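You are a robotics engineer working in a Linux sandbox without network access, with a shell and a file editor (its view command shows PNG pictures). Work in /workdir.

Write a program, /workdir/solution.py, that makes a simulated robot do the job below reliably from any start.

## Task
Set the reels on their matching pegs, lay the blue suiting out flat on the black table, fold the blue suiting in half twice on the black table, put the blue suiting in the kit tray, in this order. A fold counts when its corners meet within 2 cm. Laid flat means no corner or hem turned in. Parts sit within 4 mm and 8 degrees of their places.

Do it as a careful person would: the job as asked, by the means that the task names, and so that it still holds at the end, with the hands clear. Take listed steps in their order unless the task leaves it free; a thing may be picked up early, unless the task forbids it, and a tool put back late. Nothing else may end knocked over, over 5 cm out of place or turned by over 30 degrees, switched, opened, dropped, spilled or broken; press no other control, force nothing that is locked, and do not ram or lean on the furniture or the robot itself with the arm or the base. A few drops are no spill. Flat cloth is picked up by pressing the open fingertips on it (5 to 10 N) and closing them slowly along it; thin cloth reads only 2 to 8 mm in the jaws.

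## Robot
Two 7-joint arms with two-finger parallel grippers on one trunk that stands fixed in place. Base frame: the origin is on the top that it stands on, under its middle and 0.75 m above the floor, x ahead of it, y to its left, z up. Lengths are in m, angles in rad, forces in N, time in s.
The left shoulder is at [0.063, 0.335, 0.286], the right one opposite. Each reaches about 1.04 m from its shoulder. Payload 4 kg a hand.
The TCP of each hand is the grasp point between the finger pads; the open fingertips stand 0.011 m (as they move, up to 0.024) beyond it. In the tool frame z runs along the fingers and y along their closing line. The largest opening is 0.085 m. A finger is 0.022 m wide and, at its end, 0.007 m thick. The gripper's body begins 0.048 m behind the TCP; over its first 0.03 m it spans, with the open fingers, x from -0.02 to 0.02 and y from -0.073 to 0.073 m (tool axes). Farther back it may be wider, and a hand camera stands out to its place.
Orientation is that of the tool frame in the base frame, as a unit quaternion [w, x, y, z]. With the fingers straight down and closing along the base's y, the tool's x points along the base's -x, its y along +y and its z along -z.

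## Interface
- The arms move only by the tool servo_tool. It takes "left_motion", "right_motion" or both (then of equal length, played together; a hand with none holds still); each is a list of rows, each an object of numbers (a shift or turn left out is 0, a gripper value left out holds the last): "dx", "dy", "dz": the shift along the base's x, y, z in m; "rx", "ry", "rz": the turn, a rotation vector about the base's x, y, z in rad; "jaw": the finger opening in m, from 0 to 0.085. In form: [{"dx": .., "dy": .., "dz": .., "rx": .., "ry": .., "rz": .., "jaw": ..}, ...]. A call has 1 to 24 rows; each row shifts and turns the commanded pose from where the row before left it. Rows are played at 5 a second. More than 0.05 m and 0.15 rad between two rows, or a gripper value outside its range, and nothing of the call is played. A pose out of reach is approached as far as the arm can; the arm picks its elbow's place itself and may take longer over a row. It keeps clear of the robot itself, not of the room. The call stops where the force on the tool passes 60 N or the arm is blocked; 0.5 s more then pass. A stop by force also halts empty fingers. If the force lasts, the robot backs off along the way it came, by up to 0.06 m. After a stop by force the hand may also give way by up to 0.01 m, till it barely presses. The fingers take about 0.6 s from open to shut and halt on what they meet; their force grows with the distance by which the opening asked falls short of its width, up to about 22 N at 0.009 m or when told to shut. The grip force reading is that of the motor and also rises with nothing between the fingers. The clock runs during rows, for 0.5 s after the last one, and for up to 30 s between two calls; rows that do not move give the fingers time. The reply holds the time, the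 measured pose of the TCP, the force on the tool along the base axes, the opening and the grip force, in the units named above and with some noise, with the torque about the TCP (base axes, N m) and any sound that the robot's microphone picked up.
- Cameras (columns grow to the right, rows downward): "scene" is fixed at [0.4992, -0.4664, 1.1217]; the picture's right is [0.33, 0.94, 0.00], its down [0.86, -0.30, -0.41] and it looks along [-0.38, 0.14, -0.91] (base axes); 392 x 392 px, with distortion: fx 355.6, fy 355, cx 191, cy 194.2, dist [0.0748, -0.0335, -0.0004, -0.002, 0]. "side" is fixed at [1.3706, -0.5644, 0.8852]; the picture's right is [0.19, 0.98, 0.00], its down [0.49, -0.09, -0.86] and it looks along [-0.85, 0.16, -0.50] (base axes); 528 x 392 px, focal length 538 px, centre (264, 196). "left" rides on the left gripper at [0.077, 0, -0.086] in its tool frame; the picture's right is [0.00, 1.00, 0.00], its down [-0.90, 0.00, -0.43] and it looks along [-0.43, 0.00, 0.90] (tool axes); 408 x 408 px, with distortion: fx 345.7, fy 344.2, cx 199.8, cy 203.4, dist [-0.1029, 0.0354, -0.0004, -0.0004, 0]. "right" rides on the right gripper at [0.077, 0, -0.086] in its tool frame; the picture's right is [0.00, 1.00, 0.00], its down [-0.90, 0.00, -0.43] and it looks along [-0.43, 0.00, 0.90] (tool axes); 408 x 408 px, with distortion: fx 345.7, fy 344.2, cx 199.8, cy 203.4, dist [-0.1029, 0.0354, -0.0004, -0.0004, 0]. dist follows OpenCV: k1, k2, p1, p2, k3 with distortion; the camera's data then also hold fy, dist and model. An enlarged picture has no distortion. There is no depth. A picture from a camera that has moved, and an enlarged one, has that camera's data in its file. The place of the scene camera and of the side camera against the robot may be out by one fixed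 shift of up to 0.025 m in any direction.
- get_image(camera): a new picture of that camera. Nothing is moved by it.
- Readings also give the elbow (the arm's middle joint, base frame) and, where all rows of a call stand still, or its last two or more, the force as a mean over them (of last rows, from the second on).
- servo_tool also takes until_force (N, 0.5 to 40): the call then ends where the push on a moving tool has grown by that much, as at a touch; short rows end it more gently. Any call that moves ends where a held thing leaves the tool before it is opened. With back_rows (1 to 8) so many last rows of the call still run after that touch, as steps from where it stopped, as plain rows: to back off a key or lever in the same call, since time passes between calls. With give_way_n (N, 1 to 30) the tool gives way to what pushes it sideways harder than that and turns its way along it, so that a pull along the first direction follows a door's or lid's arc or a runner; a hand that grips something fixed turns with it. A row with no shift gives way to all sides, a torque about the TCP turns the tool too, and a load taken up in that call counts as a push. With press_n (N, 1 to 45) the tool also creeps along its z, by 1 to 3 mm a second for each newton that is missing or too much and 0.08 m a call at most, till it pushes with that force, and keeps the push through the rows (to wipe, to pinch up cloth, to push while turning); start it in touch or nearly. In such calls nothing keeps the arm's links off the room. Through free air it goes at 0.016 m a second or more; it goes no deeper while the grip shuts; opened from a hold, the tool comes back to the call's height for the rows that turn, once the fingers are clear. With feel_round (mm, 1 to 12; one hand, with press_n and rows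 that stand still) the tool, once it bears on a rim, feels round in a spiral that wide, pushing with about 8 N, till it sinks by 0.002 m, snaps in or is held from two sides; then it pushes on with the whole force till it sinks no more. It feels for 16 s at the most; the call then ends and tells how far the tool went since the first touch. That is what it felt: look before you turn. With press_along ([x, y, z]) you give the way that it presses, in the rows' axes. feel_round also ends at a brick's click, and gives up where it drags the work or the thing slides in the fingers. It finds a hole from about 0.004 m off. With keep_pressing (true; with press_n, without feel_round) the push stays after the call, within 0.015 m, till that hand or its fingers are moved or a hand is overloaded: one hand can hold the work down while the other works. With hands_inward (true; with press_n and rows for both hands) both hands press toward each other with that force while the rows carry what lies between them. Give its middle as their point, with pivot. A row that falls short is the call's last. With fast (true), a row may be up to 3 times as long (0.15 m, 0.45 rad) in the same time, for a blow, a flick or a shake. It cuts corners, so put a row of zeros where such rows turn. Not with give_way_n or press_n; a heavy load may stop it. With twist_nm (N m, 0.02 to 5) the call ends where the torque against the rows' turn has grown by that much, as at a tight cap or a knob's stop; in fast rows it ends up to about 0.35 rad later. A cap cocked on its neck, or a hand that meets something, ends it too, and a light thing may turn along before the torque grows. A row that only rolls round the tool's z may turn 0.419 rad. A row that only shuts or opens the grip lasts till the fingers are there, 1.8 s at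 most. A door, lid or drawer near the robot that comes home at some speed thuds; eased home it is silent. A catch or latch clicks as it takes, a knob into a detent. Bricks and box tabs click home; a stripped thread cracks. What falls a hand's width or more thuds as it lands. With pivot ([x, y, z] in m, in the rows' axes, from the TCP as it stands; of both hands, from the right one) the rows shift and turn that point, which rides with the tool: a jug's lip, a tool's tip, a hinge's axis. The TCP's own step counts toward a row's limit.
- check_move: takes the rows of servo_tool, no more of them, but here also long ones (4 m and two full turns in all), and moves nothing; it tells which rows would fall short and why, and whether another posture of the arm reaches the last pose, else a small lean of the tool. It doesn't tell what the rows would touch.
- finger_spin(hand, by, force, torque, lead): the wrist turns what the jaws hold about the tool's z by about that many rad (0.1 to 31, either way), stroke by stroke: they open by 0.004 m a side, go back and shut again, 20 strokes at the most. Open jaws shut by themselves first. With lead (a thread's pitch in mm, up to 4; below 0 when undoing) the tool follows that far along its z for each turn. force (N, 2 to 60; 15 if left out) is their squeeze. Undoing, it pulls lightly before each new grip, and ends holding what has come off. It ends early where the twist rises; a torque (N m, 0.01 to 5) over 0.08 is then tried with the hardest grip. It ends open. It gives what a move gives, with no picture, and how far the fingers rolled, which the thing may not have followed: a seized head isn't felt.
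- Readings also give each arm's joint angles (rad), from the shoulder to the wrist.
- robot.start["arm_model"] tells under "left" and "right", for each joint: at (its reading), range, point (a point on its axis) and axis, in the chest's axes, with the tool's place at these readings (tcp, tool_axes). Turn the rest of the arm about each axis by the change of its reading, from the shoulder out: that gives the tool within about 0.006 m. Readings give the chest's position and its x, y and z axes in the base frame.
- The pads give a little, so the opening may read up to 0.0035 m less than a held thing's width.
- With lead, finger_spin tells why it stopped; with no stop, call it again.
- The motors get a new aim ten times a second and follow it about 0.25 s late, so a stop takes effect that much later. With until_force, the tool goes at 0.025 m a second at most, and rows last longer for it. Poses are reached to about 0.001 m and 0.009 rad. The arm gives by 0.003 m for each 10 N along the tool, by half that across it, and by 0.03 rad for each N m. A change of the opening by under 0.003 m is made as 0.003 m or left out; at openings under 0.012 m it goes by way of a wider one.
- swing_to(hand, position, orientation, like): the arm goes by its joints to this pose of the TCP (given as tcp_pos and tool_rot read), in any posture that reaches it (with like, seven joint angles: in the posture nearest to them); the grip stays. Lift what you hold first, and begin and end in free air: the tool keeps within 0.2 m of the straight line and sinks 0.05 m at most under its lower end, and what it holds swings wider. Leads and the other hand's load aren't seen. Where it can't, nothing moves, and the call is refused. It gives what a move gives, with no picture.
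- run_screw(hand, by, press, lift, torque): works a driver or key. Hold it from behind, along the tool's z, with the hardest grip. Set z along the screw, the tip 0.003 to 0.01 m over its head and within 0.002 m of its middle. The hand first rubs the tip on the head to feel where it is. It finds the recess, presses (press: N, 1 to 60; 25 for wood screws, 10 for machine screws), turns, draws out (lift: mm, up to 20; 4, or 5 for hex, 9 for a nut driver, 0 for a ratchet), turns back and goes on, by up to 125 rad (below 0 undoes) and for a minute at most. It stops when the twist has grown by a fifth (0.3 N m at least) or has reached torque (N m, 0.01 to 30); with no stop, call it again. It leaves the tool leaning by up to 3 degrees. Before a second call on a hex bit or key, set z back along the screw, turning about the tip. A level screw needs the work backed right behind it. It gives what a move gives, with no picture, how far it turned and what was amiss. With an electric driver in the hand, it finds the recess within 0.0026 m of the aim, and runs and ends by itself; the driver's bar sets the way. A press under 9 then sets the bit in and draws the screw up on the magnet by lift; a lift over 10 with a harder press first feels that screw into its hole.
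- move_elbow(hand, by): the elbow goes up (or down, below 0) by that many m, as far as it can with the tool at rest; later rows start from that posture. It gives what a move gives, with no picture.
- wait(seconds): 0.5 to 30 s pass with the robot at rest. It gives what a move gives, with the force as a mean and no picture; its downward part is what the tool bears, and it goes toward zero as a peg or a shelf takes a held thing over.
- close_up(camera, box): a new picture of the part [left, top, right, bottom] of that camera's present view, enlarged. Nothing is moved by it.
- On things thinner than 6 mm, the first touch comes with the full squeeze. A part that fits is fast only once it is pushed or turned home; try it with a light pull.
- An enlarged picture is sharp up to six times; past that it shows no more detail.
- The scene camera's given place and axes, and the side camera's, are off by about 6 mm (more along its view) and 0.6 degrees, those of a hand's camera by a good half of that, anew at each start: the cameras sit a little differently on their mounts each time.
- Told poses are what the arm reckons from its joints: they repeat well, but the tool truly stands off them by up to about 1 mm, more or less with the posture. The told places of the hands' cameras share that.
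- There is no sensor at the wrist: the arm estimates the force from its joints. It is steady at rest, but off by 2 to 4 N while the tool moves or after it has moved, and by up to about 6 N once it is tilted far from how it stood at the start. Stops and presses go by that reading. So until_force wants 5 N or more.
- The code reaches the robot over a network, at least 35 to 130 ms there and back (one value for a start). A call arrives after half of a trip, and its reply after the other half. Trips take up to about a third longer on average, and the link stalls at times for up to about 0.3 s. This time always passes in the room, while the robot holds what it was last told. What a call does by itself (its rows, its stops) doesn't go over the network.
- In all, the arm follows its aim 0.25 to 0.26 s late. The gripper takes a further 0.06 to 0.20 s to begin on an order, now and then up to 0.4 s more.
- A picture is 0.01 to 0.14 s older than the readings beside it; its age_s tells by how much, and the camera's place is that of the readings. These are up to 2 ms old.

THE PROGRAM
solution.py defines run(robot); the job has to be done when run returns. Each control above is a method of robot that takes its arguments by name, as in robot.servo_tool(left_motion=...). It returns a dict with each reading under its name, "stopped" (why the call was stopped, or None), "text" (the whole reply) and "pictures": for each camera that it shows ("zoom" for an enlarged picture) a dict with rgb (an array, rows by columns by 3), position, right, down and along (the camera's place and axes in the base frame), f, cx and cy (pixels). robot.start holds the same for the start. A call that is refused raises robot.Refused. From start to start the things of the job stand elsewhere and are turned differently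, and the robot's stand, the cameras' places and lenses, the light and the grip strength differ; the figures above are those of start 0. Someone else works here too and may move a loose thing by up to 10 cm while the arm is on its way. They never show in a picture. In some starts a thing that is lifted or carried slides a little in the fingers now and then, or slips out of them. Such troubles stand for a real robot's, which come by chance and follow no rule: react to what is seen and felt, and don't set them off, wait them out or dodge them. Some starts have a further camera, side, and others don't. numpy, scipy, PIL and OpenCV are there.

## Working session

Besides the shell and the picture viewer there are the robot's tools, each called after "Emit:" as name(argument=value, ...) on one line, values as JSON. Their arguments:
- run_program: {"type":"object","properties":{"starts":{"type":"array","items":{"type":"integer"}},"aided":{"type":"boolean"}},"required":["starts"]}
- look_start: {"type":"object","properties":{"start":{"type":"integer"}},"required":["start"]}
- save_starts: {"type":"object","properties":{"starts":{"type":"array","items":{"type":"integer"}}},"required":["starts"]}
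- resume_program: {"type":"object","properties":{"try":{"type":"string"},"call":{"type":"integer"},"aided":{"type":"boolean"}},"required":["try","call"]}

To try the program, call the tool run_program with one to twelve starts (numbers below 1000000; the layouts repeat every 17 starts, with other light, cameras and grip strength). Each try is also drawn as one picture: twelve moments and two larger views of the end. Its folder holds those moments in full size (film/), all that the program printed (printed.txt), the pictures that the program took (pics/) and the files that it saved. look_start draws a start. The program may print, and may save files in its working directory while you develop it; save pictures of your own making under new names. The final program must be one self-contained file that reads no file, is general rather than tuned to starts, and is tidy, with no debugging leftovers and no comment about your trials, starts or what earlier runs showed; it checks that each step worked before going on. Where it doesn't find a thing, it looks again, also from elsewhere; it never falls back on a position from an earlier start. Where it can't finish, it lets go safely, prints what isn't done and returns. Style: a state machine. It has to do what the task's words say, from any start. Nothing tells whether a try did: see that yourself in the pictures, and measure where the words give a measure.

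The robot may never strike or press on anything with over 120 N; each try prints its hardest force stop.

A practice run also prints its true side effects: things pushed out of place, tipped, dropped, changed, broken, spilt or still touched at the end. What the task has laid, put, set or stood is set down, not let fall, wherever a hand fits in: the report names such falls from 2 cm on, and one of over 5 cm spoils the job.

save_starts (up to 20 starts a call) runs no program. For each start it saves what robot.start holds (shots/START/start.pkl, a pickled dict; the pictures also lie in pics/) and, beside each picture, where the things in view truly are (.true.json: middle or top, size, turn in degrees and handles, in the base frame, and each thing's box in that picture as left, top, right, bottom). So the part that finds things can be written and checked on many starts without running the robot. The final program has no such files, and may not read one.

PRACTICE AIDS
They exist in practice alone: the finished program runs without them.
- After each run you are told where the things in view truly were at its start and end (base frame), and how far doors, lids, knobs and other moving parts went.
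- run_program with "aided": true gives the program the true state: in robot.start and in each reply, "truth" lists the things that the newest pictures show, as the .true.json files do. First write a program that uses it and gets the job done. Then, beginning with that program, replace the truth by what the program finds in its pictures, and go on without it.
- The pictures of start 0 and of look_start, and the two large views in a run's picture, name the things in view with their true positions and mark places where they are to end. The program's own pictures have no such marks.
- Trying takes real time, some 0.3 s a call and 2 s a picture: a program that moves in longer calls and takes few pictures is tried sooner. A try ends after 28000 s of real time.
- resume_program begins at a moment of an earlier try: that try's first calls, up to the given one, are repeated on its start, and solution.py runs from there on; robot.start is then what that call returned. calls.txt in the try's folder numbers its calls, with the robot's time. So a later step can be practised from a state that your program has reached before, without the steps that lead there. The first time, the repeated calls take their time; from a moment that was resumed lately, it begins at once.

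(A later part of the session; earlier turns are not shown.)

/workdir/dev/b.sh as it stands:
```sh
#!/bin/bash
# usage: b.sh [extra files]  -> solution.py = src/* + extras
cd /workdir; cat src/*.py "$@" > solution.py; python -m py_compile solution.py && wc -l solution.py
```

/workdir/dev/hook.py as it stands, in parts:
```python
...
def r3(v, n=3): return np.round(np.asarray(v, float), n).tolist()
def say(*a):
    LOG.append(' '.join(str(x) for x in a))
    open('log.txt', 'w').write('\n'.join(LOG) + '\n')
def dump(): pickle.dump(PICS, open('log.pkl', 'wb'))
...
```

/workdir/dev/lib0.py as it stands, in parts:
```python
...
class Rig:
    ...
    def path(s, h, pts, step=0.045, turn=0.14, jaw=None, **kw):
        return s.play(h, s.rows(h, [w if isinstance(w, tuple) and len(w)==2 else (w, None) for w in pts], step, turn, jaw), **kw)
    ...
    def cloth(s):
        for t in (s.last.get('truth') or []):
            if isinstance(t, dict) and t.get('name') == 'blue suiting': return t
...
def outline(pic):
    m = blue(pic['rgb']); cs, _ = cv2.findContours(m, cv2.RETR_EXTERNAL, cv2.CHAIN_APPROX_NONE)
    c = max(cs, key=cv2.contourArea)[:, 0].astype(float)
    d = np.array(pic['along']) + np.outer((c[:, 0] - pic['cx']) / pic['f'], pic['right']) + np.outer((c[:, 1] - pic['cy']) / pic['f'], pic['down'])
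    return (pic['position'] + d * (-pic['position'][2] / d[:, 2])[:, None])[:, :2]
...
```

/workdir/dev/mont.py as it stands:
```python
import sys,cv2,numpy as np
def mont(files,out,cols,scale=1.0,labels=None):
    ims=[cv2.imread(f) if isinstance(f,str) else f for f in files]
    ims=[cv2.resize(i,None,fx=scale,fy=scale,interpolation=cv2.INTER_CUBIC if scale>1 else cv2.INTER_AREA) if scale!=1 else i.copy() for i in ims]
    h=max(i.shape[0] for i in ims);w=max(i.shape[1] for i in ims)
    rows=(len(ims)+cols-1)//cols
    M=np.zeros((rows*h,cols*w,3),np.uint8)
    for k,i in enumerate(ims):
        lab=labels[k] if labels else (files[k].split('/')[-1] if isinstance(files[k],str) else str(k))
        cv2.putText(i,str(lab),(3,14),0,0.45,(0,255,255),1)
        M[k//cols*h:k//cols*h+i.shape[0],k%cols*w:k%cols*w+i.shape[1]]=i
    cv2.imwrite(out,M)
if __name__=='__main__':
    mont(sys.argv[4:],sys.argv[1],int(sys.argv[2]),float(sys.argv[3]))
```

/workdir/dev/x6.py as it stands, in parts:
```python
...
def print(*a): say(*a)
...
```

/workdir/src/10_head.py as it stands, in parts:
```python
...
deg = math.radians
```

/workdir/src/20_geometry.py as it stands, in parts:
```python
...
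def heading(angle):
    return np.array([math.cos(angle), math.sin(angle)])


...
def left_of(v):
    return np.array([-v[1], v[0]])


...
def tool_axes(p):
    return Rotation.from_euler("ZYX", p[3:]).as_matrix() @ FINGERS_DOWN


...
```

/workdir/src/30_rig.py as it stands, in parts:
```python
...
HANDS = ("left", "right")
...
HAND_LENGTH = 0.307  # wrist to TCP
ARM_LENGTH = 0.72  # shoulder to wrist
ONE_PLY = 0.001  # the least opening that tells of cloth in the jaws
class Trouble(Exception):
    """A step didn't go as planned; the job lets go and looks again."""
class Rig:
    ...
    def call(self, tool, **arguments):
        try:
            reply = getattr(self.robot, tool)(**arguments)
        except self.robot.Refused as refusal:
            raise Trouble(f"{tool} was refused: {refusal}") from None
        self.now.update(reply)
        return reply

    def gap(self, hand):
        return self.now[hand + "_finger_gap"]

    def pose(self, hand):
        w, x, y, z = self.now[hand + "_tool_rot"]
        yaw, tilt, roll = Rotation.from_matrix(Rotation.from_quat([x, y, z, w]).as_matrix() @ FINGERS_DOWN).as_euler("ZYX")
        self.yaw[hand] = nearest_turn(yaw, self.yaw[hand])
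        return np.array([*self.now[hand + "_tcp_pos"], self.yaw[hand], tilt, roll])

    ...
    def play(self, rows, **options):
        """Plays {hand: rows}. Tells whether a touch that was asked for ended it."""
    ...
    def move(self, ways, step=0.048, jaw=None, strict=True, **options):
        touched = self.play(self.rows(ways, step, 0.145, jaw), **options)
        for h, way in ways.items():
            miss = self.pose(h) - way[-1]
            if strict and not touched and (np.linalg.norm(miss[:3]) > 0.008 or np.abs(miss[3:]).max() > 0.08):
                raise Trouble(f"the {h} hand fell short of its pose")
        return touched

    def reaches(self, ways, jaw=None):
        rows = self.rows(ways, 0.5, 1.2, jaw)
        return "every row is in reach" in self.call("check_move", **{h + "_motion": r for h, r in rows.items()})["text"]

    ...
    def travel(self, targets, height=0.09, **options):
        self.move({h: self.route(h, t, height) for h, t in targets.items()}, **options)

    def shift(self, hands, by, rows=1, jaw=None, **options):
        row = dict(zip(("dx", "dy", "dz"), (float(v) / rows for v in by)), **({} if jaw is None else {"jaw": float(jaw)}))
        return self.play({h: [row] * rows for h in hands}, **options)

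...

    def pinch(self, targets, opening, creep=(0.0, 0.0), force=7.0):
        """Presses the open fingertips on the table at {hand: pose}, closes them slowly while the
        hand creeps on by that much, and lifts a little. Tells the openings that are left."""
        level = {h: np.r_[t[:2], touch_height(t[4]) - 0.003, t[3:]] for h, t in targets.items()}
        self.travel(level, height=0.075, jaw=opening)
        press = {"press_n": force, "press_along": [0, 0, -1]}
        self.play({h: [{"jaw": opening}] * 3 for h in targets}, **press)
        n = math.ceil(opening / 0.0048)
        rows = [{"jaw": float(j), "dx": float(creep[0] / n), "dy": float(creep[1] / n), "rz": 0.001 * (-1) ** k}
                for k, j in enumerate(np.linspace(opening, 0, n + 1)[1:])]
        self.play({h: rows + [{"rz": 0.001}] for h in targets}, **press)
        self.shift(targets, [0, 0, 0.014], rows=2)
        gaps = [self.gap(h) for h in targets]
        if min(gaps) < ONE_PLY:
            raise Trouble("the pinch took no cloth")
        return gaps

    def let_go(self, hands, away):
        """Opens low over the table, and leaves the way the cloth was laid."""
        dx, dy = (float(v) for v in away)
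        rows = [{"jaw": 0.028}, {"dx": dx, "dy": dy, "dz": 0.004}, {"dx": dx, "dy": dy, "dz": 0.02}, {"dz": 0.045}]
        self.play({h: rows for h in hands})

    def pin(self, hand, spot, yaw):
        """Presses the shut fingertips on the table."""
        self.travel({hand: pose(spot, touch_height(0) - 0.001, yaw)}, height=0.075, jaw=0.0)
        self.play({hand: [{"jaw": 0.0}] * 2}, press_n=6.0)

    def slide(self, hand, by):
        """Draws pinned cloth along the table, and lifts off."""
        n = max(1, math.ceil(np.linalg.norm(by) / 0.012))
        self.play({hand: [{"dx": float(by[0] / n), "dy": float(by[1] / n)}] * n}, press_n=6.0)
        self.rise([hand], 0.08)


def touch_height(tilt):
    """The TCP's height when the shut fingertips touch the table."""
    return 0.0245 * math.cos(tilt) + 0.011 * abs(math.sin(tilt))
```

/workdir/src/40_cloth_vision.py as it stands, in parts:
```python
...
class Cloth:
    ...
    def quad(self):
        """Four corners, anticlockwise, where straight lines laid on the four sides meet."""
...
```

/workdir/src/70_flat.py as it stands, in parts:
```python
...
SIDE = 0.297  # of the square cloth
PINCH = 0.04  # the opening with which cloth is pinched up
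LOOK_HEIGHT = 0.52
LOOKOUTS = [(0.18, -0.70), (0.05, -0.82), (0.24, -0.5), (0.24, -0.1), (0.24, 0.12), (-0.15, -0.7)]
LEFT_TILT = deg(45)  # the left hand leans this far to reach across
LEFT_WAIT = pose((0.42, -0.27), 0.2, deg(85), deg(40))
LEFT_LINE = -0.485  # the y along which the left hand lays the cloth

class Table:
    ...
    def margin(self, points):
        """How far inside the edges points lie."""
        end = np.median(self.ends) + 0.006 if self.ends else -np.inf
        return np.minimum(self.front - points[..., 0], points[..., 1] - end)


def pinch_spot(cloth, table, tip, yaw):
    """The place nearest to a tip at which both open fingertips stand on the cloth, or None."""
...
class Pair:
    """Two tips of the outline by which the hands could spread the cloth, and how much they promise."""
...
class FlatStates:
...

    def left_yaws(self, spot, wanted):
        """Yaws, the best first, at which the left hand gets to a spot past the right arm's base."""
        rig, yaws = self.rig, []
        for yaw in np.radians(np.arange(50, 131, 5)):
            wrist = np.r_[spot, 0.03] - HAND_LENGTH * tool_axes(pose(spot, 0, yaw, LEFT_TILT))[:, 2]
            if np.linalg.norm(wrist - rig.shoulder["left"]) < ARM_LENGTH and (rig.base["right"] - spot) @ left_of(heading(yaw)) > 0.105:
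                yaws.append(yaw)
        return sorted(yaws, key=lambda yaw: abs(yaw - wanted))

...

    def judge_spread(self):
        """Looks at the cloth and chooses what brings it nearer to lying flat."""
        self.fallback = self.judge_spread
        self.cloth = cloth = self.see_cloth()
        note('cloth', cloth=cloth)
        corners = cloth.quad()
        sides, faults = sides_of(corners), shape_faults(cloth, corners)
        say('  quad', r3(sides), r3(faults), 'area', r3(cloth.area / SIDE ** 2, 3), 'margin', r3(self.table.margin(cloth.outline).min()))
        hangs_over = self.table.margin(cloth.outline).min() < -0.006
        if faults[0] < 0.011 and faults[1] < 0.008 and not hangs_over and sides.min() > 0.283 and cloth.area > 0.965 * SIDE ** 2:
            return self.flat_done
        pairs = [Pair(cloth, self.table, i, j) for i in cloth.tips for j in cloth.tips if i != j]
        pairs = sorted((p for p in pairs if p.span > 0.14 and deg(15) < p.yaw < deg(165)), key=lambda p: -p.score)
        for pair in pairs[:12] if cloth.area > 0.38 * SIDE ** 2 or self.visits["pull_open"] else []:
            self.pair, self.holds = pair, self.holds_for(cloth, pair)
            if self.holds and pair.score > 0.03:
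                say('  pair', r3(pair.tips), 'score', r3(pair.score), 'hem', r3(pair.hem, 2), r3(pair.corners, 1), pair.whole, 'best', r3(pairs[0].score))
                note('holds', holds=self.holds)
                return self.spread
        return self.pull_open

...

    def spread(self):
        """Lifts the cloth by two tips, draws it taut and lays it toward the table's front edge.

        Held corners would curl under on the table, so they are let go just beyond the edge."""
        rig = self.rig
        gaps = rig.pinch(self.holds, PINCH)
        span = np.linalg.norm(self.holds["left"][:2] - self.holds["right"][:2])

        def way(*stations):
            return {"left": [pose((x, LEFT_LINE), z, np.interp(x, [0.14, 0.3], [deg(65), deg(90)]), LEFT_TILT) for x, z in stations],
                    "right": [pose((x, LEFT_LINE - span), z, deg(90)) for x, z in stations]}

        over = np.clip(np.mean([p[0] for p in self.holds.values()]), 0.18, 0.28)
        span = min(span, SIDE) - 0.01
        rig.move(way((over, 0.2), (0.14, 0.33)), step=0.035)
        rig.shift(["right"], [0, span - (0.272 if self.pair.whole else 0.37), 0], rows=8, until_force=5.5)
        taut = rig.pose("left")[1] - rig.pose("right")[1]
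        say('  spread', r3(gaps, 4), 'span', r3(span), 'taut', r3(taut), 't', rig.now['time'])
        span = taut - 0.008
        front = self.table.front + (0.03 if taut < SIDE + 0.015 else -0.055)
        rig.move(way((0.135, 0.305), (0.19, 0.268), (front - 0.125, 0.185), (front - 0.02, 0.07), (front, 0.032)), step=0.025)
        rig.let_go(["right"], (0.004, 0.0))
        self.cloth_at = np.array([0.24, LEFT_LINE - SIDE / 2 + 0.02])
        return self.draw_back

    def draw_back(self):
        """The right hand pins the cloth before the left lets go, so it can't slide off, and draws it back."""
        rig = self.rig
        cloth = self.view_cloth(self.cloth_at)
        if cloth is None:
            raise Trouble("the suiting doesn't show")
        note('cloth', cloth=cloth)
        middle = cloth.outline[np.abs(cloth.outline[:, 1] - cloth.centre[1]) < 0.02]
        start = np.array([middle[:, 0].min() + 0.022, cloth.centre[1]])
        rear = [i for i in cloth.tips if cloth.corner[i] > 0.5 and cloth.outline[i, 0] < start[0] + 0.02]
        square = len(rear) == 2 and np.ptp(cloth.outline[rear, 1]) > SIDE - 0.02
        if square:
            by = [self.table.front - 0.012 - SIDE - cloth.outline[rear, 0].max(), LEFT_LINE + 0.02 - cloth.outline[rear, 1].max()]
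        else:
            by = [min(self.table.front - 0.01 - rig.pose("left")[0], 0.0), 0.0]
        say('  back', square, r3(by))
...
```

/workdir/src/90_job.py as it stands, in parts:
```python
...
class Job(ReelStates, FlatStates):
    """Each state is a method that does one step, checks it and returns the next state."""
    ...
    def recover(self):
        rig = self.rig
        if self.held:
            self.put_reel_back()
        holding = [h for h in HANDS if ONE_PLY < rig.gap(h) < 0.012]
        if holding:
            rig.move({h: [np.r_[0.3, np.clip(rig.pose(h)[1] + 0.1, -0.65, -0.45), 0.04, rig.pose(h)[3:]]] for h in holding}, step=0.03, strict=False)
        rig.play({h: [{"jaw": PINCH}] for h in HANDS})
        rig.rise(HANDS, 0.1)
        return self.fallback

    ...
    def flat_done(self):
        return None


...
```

View /workdir/view/a.png

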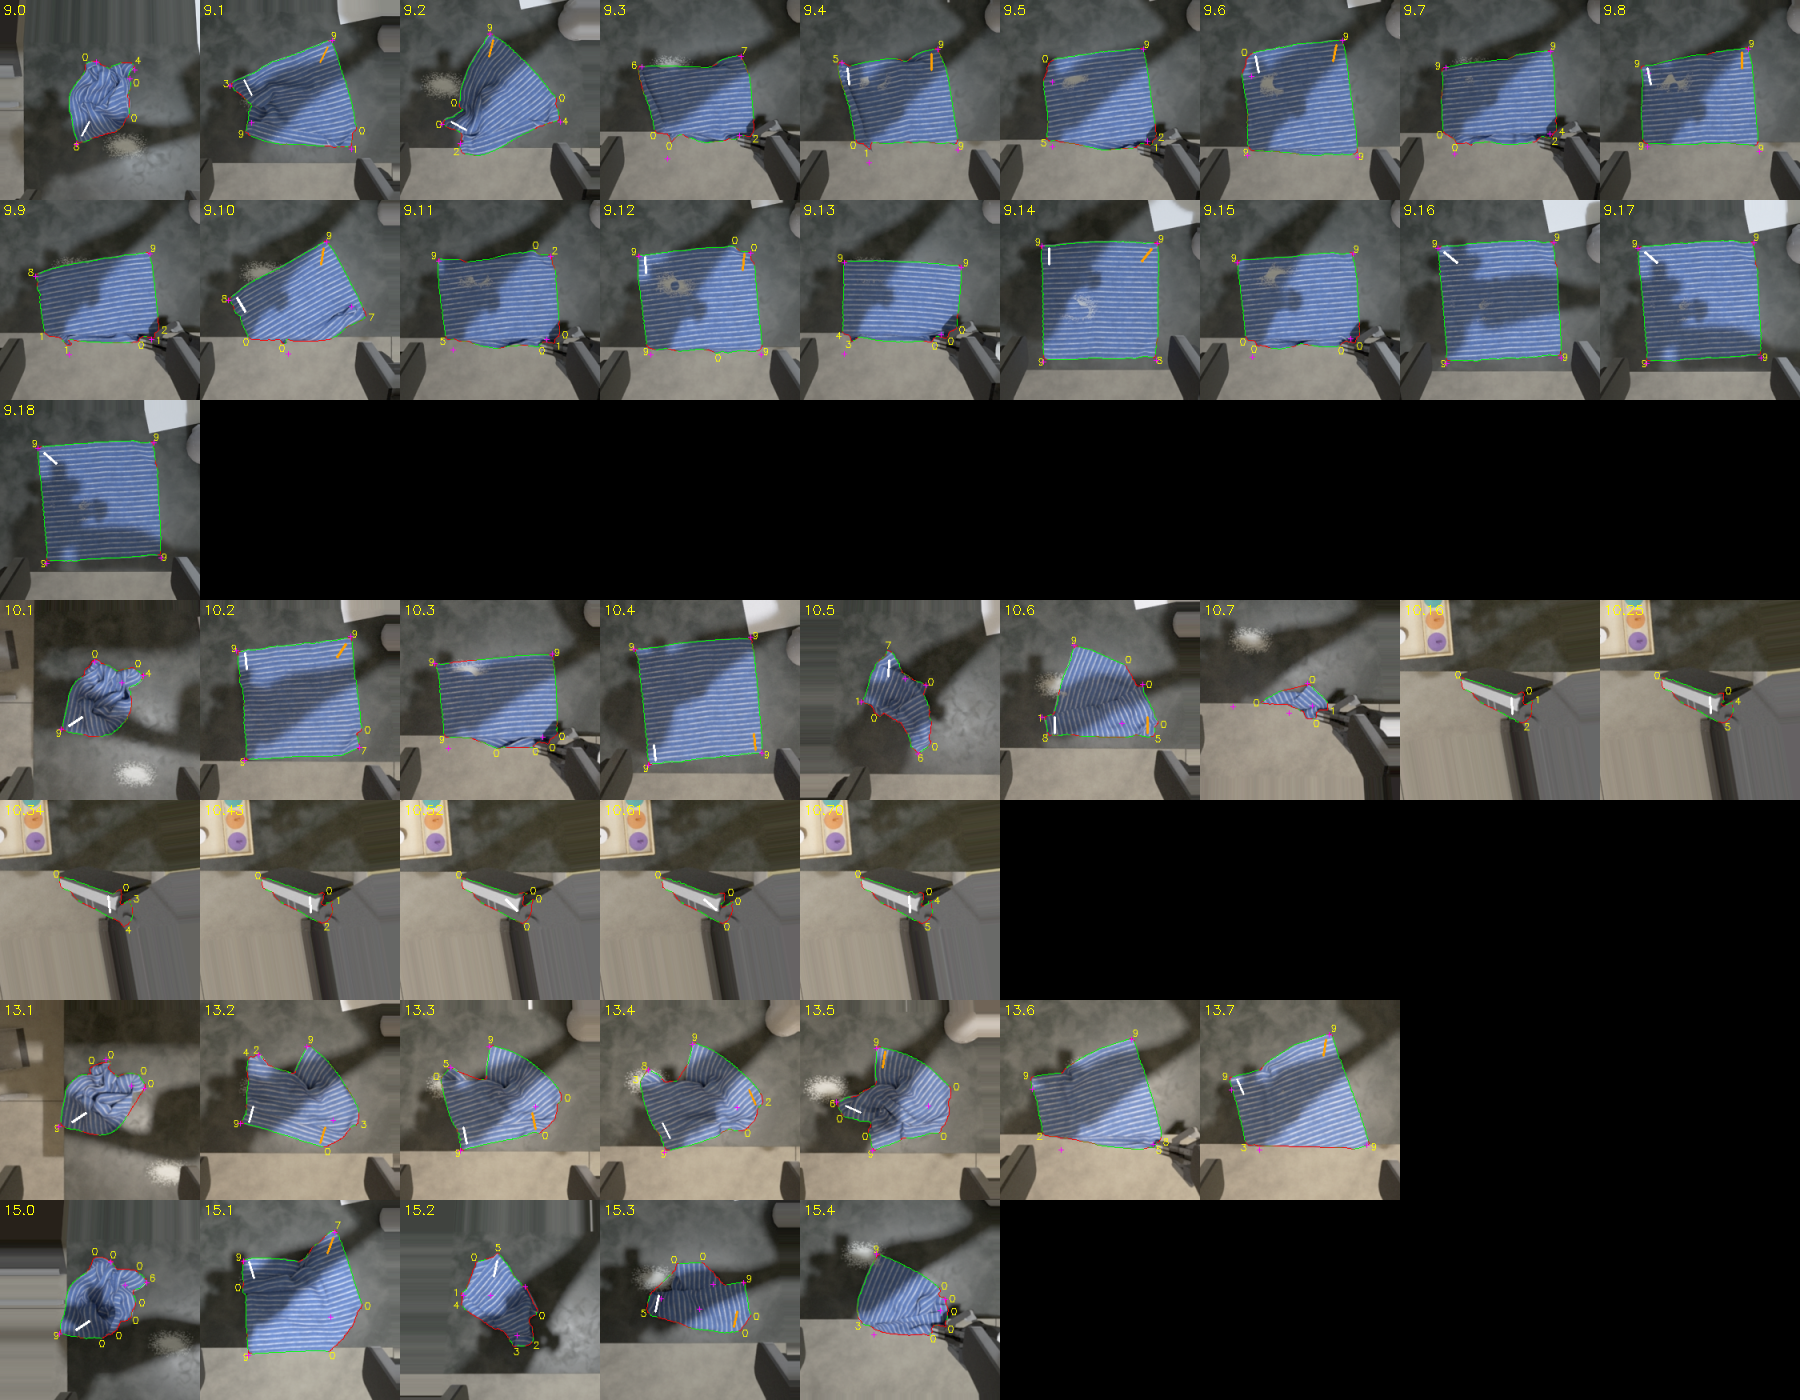

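```bash
cd /workdir && grep -h -A1 -E "open (0\.9[5-9]|1\.0)" runs/031_start*/log.txt | grep -v '^--' | cut -c1-120; grep -h "60 N" runs/031_start9/log.txt; grep -n -B2 -A3 "161.9" runs/031_start13/log.txt | cut -c1-200; grep -n -A4 "back False" runs/031_start15/log.txt | cut -c1-200; ls runs/031_start15/pics | head -12; python - <<'E'
import sys,glob
sys.path.insert(0,'dev')
from mont import mont
f=sorted(glob.glob('runs/031_start15/pics/*zoom*.png'))[4:7]+sorted(glob.glob('runs/031_start15/film/*'))[2:6]+sorted(glob.glob('runs/031_start13/film/*'))[7:12]
print(f)
mont(f,'view/a.png',4,0.8)
E
```

```text
look 2 open 0.95 top 0.017 [[376, -718, 0], [101, -738, 0], [65, -452, 1], [343, -430, 0]]
  quad [0.272, 0.293, 0.291, 0.285] [0.021, 0.004, 0.01] area 0.916 margin -0.002
look 4 open 0.99 top 0.01 [[66, -758, 3], [357, -721, 1], [326, -437, 0], [37, -466, 0]]
  quad [0.293, 0.288, 0.29, 0.29] [0.008, 0.006, 0.002] area 0.957 margin 0.017
look 3 open 0.98 top 0.008 [[70, -754, 7], [360, -721, 1], [331, -437, 0], [37, -464, 0]]
  quad [0.294, 0.29, 0.294, 0.291] [0.007, 0.008, 0.006] area 0.971 margin 0.015
look 5 open 0.99 top 0.007 [[70, -758, 0], [364, -744, 1], [354, -457, 2], [63, -468, 1]]
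  quad [0.301, 0.293, 0.297, 0.299] [0.005, 0.003, 0.01] area 1.007 margin 0.01
look 5 open 0.98 top 0.008 [[61, -754, 2], [357, -736, 0], [345, -449, 0], [52, -467, 0]]
  quad [0.296, 0.287, 0.291, 0.294] [0.007, 0.004, 0.017] area 0.967 margin 0.018
look 4 open 0.98 top 0.009 [[65, -754, 3], [355, -721, 0], [331, -445, 6], [45, -463, 8]]
  quad [0.298, 0.291, 0.294, 0.295] [0.006, 0.006, 0.002] area 0.988 margin 0.018
look 14 open 0.98 top 0.011 [[350, -751, 0], [61, -755, 9], [54, -466, 6], [347, -469, 0]]
  quad [0.289, 0.285, 0.291, 0.292] [0.006, 0.003, 0.008] area 0.949 margin 0.021
look 16 open 1.0 top 0.009 [[63, -751, 0], [352, -730, 0], [338, -444, 0], [49, -462, 0]]
  quad [0.289, 0.287, 0.293, 0.292] [0.01, 0.003, 0.007] area 0.955 margin 0.021
look 17 open 1.0 top 0.009 [[63, -751, 0], [352, -730, 0], [338, -444, 0], [49, -462, 0]]
  quad [0.289, 0.286, 0.291, 0.294] [0.01, 0.003, 0.005] area 0.952 margin 0.02
look 18 open 1.0 top 0.009 [[63, -751, 0], [352, -730, 0], [338, -444, 0], [49, -462, 0]]
  quad [0.289, 0.286, 0.291, 0.295] [0.011, 0.003, 0.005] area 0.952 margin 0.021
draw_back: stopped in row 18 (right hand): the force on the tool passed its limit at 60 N (the readings are from after the stop); the commanded pose is now the measured one
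23-  quad [0.167, 0.313, 0.317, 0.28] [0.013, 0.007, 0.035] area 0.783 margin -0.018
24-  pair [[0.103, -0.555], [0.213, -0.808]] score 0.484 hem 0.88 [1.0, 1.0] True best 0.484
25:  spread [0.0014, 0.0014] span 0.223 taut 0.266 t 161.9
26-draw_back: the suiting doesn't show
27-judge_spread: the suiting doesn't show
28-judge_spread: stopped in row 3 (left hand): the arm was blocked (arm near the other arm); the commanded pose is now the measured one
16:  back False [-0.041, 0.0]
17-judge_spread: the suiting doesn't show
18-judge_spread: the suiting doesn't show
19-judge_spread: the suiting doesn't show
20-judge_spread: the suiting doesn't show
000_left.json
000_left.png
000_right.json
000_right.png
000_scene.json
000_scene.png
000_side.json
000_side.png
004_zoom.json
004_zoom.png
017_zoom.json
017_zoom.png
['runs/031_start15/pics/063_zoom.png', 'runs/031_start15/pics/073_zoom.png', 'runs/031_start15/pics/075_zoom.png', 'runs/031_start15/film/02_50s.png', 'runs/031_start15/film/03_77s.png', 'runs/031_start15/film/04_96s.png', 'runs/031_start15/film/05_125s.png', 'runs/031_start13/film/07_118s.png', 'runs/031_start13/film/08_146s.png', 'runs/031_start13/film/09_175s.png', 'runs/031_start13/film/10_195s.png', 'runs/031_start13/film/11_219s.png']
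```

View /workdir/view/a.png

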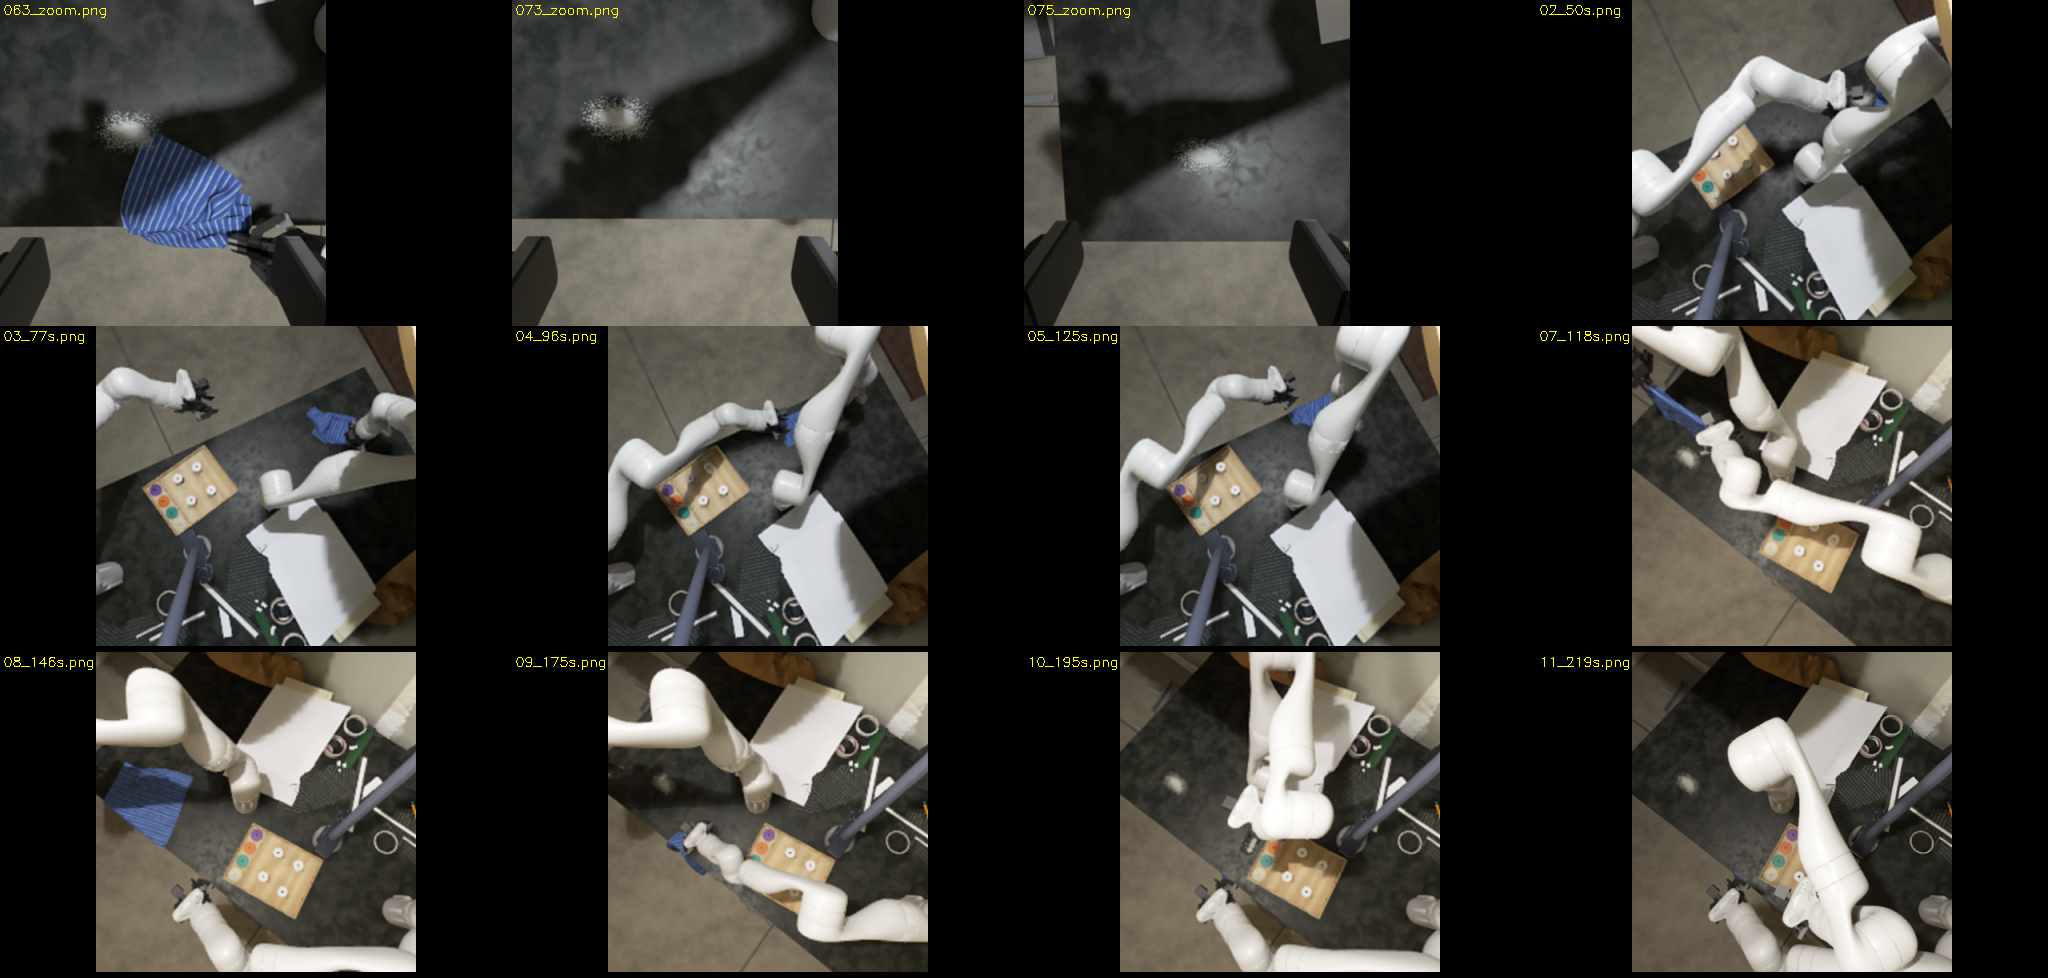

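```bash
cd /workdir
cat > dev/chain.py <<'E'
import numpy as np
def sim(st,L=0.27,N=14,mu=0.4,damp=0.6):
    st=np.array(st,float); dt=0.001; T=0.2*(len(st)-1)+0.8; l=L/N
    h=st[0].copy(); hv=np.zeros(2); p=h-[0,0.024]-np.outer(np.arange(N+1),[0,l]); v=np.zeros_like(p); land=None; xmin=9
    for k in range(int(T/dt)):
        t=k*dt; aim=np.array([np.interp(t/0.2,np.arange(len(st)),st[:,i]) for i in (0,1)])
        w=14.; hv+=dt*(w*w*(aim-h)-2*w*hv); h+=dt*hv
        v[:,1]-=9.81*dt; v*=1-damp*dt; q=p+v*dt; z0=q[:,1].copy()
        for _ in range(12):
            q[0]=h-[0,0.024]
            for s in (0,1):
                a=q[s:-1:2]; b=q[s+1::2]; d=b-a; n=np.linalg.norm(d,axis=1,keepdims=True); c=0.5*(n-l)*d/n; a+=c; b-=c
        pen=np.maximum(-q[:,1],0); q[:,1]+=pen; dx=q[:,0]-p[:,0]; q[:,0]-=np.sign(dx)*np.minimum(np.abs(dx),mu*pen)
        v=(q-p)/dt; p=q; xmin=min(xmin,p[-1,0])
        if land is None and p[-1,1]<1e-4: land=(round(t,2),round(p[-1,0],3),round(v[-1,0],2),round(h[0],3))
    return 'land t,x,vx,hand',land,'xmin',round(xmin,3),'end',round(p[-1,0],3)
if __name__=='__main__':
  tail=[(0.27,0.165),(0.30,0.125),(0.33,0.085),(0.355,0.05),(0.368,0.032)]
  for name,st in dict(
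    slow=[(0.30,0.32),(0.255,0.32),(0.21,0.32),(0.165,0.315),(0.175,0.27),(0.205,0.235),(0.238,0.2)],
    f1=[(0.33,0.32),(0.245,0.32),(0.16,0.32),(0.17,0.27),(0.205,0.235),(0.238,0.2)],
    f2=[(0.33,0.32),(0.245,0.32),(0.16,0.31),(0.19,0.24),(0.235,0.2)],
    f3=[(0.36,0.32),(0.27,0.32),(0.16,0.31),(0.2,0.235),(0.235,0.2)],
    f4=[(0.28,0.32),(0.16,0.32),(0.19,0.25),(0.235,0.2)],
    f5=[(0.28,0.33),(0.16,0.32),(0.16,0.28),(0.2,0.235),(0.235,0.2)],
    f6=[(0.33,0.33),(0.245,0.33),(0.16,0.32),(0.16,0.27),(0.2,0.235),(0.235,0.2)],
    ).items(): print(name,*sim(st+tail))
E
time python dev/chain.py
```

```text
slow land t,x,vx,hand (0.85, np.float64(0.116), np.float64(-0.19), np.float64(0.174)) xmin 0.099 end 0.121
f1 land t,x,vx,hand (0.82, np.float64(0.054), np.float64(0.25), np.float64(0.187)) xmin 0.046 end 0.156
f2 land t,x,vx,hand (0.56, np.float64(0.17), np.float64(-0.86), np.float64(0.181)) xmin 0.092 end 0.176
f3 land t,x,vx,hand (0.56, np.float64(0.191), np.float64(-0.9), np.float64(0.187)) xmin 0.08 end 0.136
f4 land t,x,vx,hand (0.44, np.float64(0.212), np.float64(-0.84), np.float64(0.184)) xmin 0.149 end 0.186
f5 land t,x,vx,hand (0.48, np.float64(0.168), np.float64(-1.16), np.float64(0.167)) xmin 0.085 end 0.165
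f6 land t,x,vx,hand (0.82, np.float64(0.047), np.float64(0.18), np.float64(0.179)) xmin 0.043 end 0.153
real	0m4.482s
user	0m4.533s
sys	0m0.020s
```

```bash
cd /workdir && python - <<'E'
p='src/70_flat.py'; s=open(p).read()
s=s.replace("PINCH = 0.04  #","PINCH = 0.044  #")
s=s.replace("LEFT_TILT = deg(45)  # the left hand leans this far to reach across\n","")
s=s.replace("LEFT_WAIT = pose((0.42, -0.27), 0.2, deg(85), deg(40))","LEFT_WAIT = pose((0.40, -0.27), 0.2, deg(85), deg(35))")
s=s.replace("LEFT_LINE = -0.485","LEFT_LINE = -0.475")
a=s.index("    def left_yaws("); b=s.index("    def judge_spread(")
s=s[:a]+'''    def left_leans(self, spot, wanted):
        """(yaw, tilt), the best first, with which the left hand gets to a spot past the right arm's base.

        The less it leans, the better it pinches."""
        rig, leans = self.rig, []
        for tilt in np.radians([22, 30, 38, 46]):
            for yaw in np.radians(np.arange(50, 131, 8)):
                wrist = np.r_[spot, 0.03] - HAND_LENGTH * tool_axes(pose(spot, 0, yaw, tilt))[:, 2]
                if np.linalg.norm(wrist - rig.shoulder["left"]) < ARM_LENGTH - 0.005 and (rig.base["right"] - spot) @ left_of(heading(yaw)) > 0.112:
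                    leans.append((yaw, tilt))
        return sorted(leans, key=lambda lean: abs(lean[0] - wanted) + 1.5 * lean[1])

    def holds_for(self, cloth, pair):
        """{hand: pose} for pinching a pair of tips, or None if the hands don't get there."""
        right = pinch_spot(cloth, self.table, pair.tips[1], pair.yaw)
        near = pinch_spot(cloth, self.table, pair.tips[0], deg(90))
        if right is None or near is None or np.linalg.norm(right - self.rig.base["right"]) < 0.24:
            return None
        for yaw, tilt in self.left_leans(near, pair.yaw)[:6]:
            left = pinch_spot(cloth, self.table, pair.tips[0], yaw)
            if left is not None and np.linalg.norm(left - right) > 0.11:
                holds = {"left": pose(left, 0.025, yaw, tilt), "right": pose(right, 0.025, pair.yaw)}
                if self.rig.reaches({h: [p + [0, 0, 0.06, 0, 0, 0], p] for h, p in holds.items()}, PINCH):
                    return holds
        return None

'''+s[b:]
a=s.index("        hangs_over = "); b=s.index("        pairs = [Pair(")
s=s[:a]+'''        hangs_over = self.table.margin(cloth.outline).min() < -0.003
        rear = [i for i in cloth.tips if cloth.corner[i] > 0.5 and cloth.outline[i, 0] < self.table.front - SIDE + 0.1]
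        if faults[0] < 0.012 and faults[1] < 0.009 and np.sort(sides)[2] > 0.281:
            if not hangs_over and sides.min() > 0.281 and cloth.area > 0.94 * SIDE ** 2:
                say('  FLAT')
                if self.flat_done(): return self.flat_done()
            if hangs_over and len(rear) == 2 and cloth.outline[rear, 0].max() > self.table.front - SIDE - 0.005:
                return self.draw_back
'''+s[b:]
s=s.replace("say('  pair', r3(pair.tips), 'score', r3(pair.score), 'hem', r3(pair.hem, 2), r3(pair.corners, 1), pair.whole, 'best', r3(pairs[0].score))",
"say('  pair', 'score', r3(pair.score), 'hem', r3(pair.hem, 2), r3(pair.corners, 1), pair.whole, 'best', r3(pairs[0].score), 'left', r3(self.holds['left'][:2]), r3(np.degrees(self.holds['left'][3:5]), 0))")
a=s.index("    def spread(self)")
s=s[:a]+'''    def spread(self):
        """Lifts the cloth by two tips, swings its free end back and lays it toward the table's front edge.

        Held corners would curl under on the table, so a whole hem is let go just at the edge."""
        rig, pair = self.rig, self.pair
        gaps = rig.pinch(self.holds, PINCH)
        span = np.linalg.norm(self.holds["left"][:2] - self.holds["right"][:2])
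        whole = pair.whole and max(gaps) < 0.0028

        def way(*stations):
            return {"left": [pose((x, LEFT_LINE), z, deg(82), deg(42)) for x, z in stations],
                    "right": [pose((x, LEFT_LINE - span), z, deg(90)) for x, z in stations]}

        span = span + (SIDE - 0.009 - pair.span if whole else -0.005)
        rig.move(way((0.24, 0.2), (0.27, 0.33), (0.31, 0.33)), step=0.035)
        if not whole:
            rig.shift(["right"], [0, -0.08, 0], rows=24, until_force=5)
            span = rig.pose("left")[1] - rig.pose("right")[1] - 0.008
        rig.call("wait", seconds=1.0)
        end = self.table.front - (0.003 if whole else 0.035)
        v = VARIANT(rig)
        say('  spread', r3(gaps, 4), 'span', r3(span), whole, 'variant', v, 't', rig.now['time'])
        swing = [[(0.263, 0.325), (0.216, 0.32), (0.169, 0.315), (0.17, 0.27), (0.195, 0.24)],
                 [(0.235, 0.325), (0.16, 0.32), (0.165, 0.272), (0.195, 0.24)],
                 [(0.245, 0.325), (0.18, 0.32), (0.175, 0.285), (0.185, 0.255), (0.205, 0.228)]][v]
        rig.move(way(*swing, *np.linspace(swing[-1], (end, 0.032), 11)[1:]), step=0.1, fast=True)
        rig.let_go(HANDS, (0.0, 0.0))
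        self.cloth_at = np.array([0.23, LEFT_LINE - SIDE / 2 + 0.02])
        return self.judge_spread

    def draw_back(self):
        """Draws the cloth back from the edge by the middle of its rear hem."""
        corners = self.cloth.quad()
        rear = corners[np.argsort(corners[:, 0])[:2]]
        by = np.array([self.table.front - 0.01 - SIDE, LEFT_LINE + 0.02]) - rear.max(0)
        say('  back', r3(by))
        self.rig.pin("right", rear.mean(0) + [0.022, 0], deg(90))
        self.rig.slide("right", by)
        return self.judge_spread
'''
open(p,'w').write(s)
p='src/30_rig.py'; s=open(p).read()
a=s.index("    def pinch(self"); b=s.index("    def let_go")
s=s[:a]+'''    def pinch(self, targets, opening, creep=(0.0, 0.0)):
        """Presses the open fingertips on the table at {hand: pose}, closes them slowly while the
        hand creeps on by that much, and lifts a little. Tells the openings that are left."""
        n = math.ceil(opening / 0.0048)
        rows = [{"jaw": float(j), "dx": float(creep[0] / n), "dy": float(creep[1] / n), "rz": 0.001 * (-1) ** k}
                for k, j in enumerate(np.linspace(opening, 0, n + 1)[1:])]
        empty = list(targets)
        for force in (7.0, 10.0):
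            level = {h: np.r_[targets[h][:2], touch_height(targets[h][4]) - 0.003, targets[h][3:]] for h in empty}
            self.travel(level, height=0.075, jaw=opening)
            press = {"press_n": force, "press_along": [0, 0, -1]}
            self.play({h: [{"jaw": opening}] * 3 for h in empty}, **press)
            self.play({h: rows + [{"rz": 0.001}] for h in empty}, **press)
            self.shift(empty, [0, 0, 0.014], rows=2)
            empty = [h for h in targets if self.gap(h) < ONE_PLY]
            if not empty:
                return [self.gap(h) for h in targets]
            say('  missed', empty)
        raise Trouble("the pinch took no cloth")

'''+s[b:]
s=s.replace('''[{"dx": float(by[0] / n), "dy": float(by[1] / n)}] * n}, press_n=6.0)''','''[{"dx": float(by[0] / n), "dy": float(by[1] / n)}] * n}, press_n=6.0, until_force=15)''')
open(p,'w').write(s)
p='src/90_job.py'; s=open(p).read()
a=s.index("        if holding:"); b=s.index("        rig.play({h: [{\"jaw\": PINCH}]")
s=s[:a]+'''        if holding and min(rig.pose(h)[2] for h in holding) > 0.06:
            ways = {"left": [(0.18, -0.52, 0.28), (0.29, -0.45, 0.035)], "right": [(0.1, -0.8, 0.28), (0.29, -0.62, 0.035)]}
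            rig.play({h: [{"jaw": PINCH}] for h in HANDS})if not holding else None
            rig.move({h: [np.r_[p, rig.pose(h)[3:]] for p in ways[h]] for h in holding}, step=0.03, strict=False)
'''.replace('''            rig.play({h: [{"jaw": PINCH}] for h in HANDS})if not holding else None\n''','')+s[b:]
open(p,'w').write(s)
E
cat > dev/x7.py <<'E'
def print(*a):
    say(*a)
    if "doesn't show" in a[0]: raise SystemExit
_k = [0]
def VARIANT(rig):
    _k[0] += 1
    return (_k[0] + int(abs(rig.robot.start['right_tcp_pos'][0]) * 1e4)) % 3
def run(robot):
    global LOOKOUTS
    LOOKOUTS = LOOKOUTS[:2]
    job = Job(robot); job.fallback = job.judge_spread
    sp = Job.spread
    def spread(self):
        if self.visits['spread'] > 4: return None
        return sp(self)
    Job.spread = spread
    try: job.run()
    except SystemExit: pass
    finally:
        say(dict(job.visits), job.rig.now['time'])
        dump()
E
dev/b.sh dev/hook.py dev/x7.py
```

```text
1122 solution.py
```

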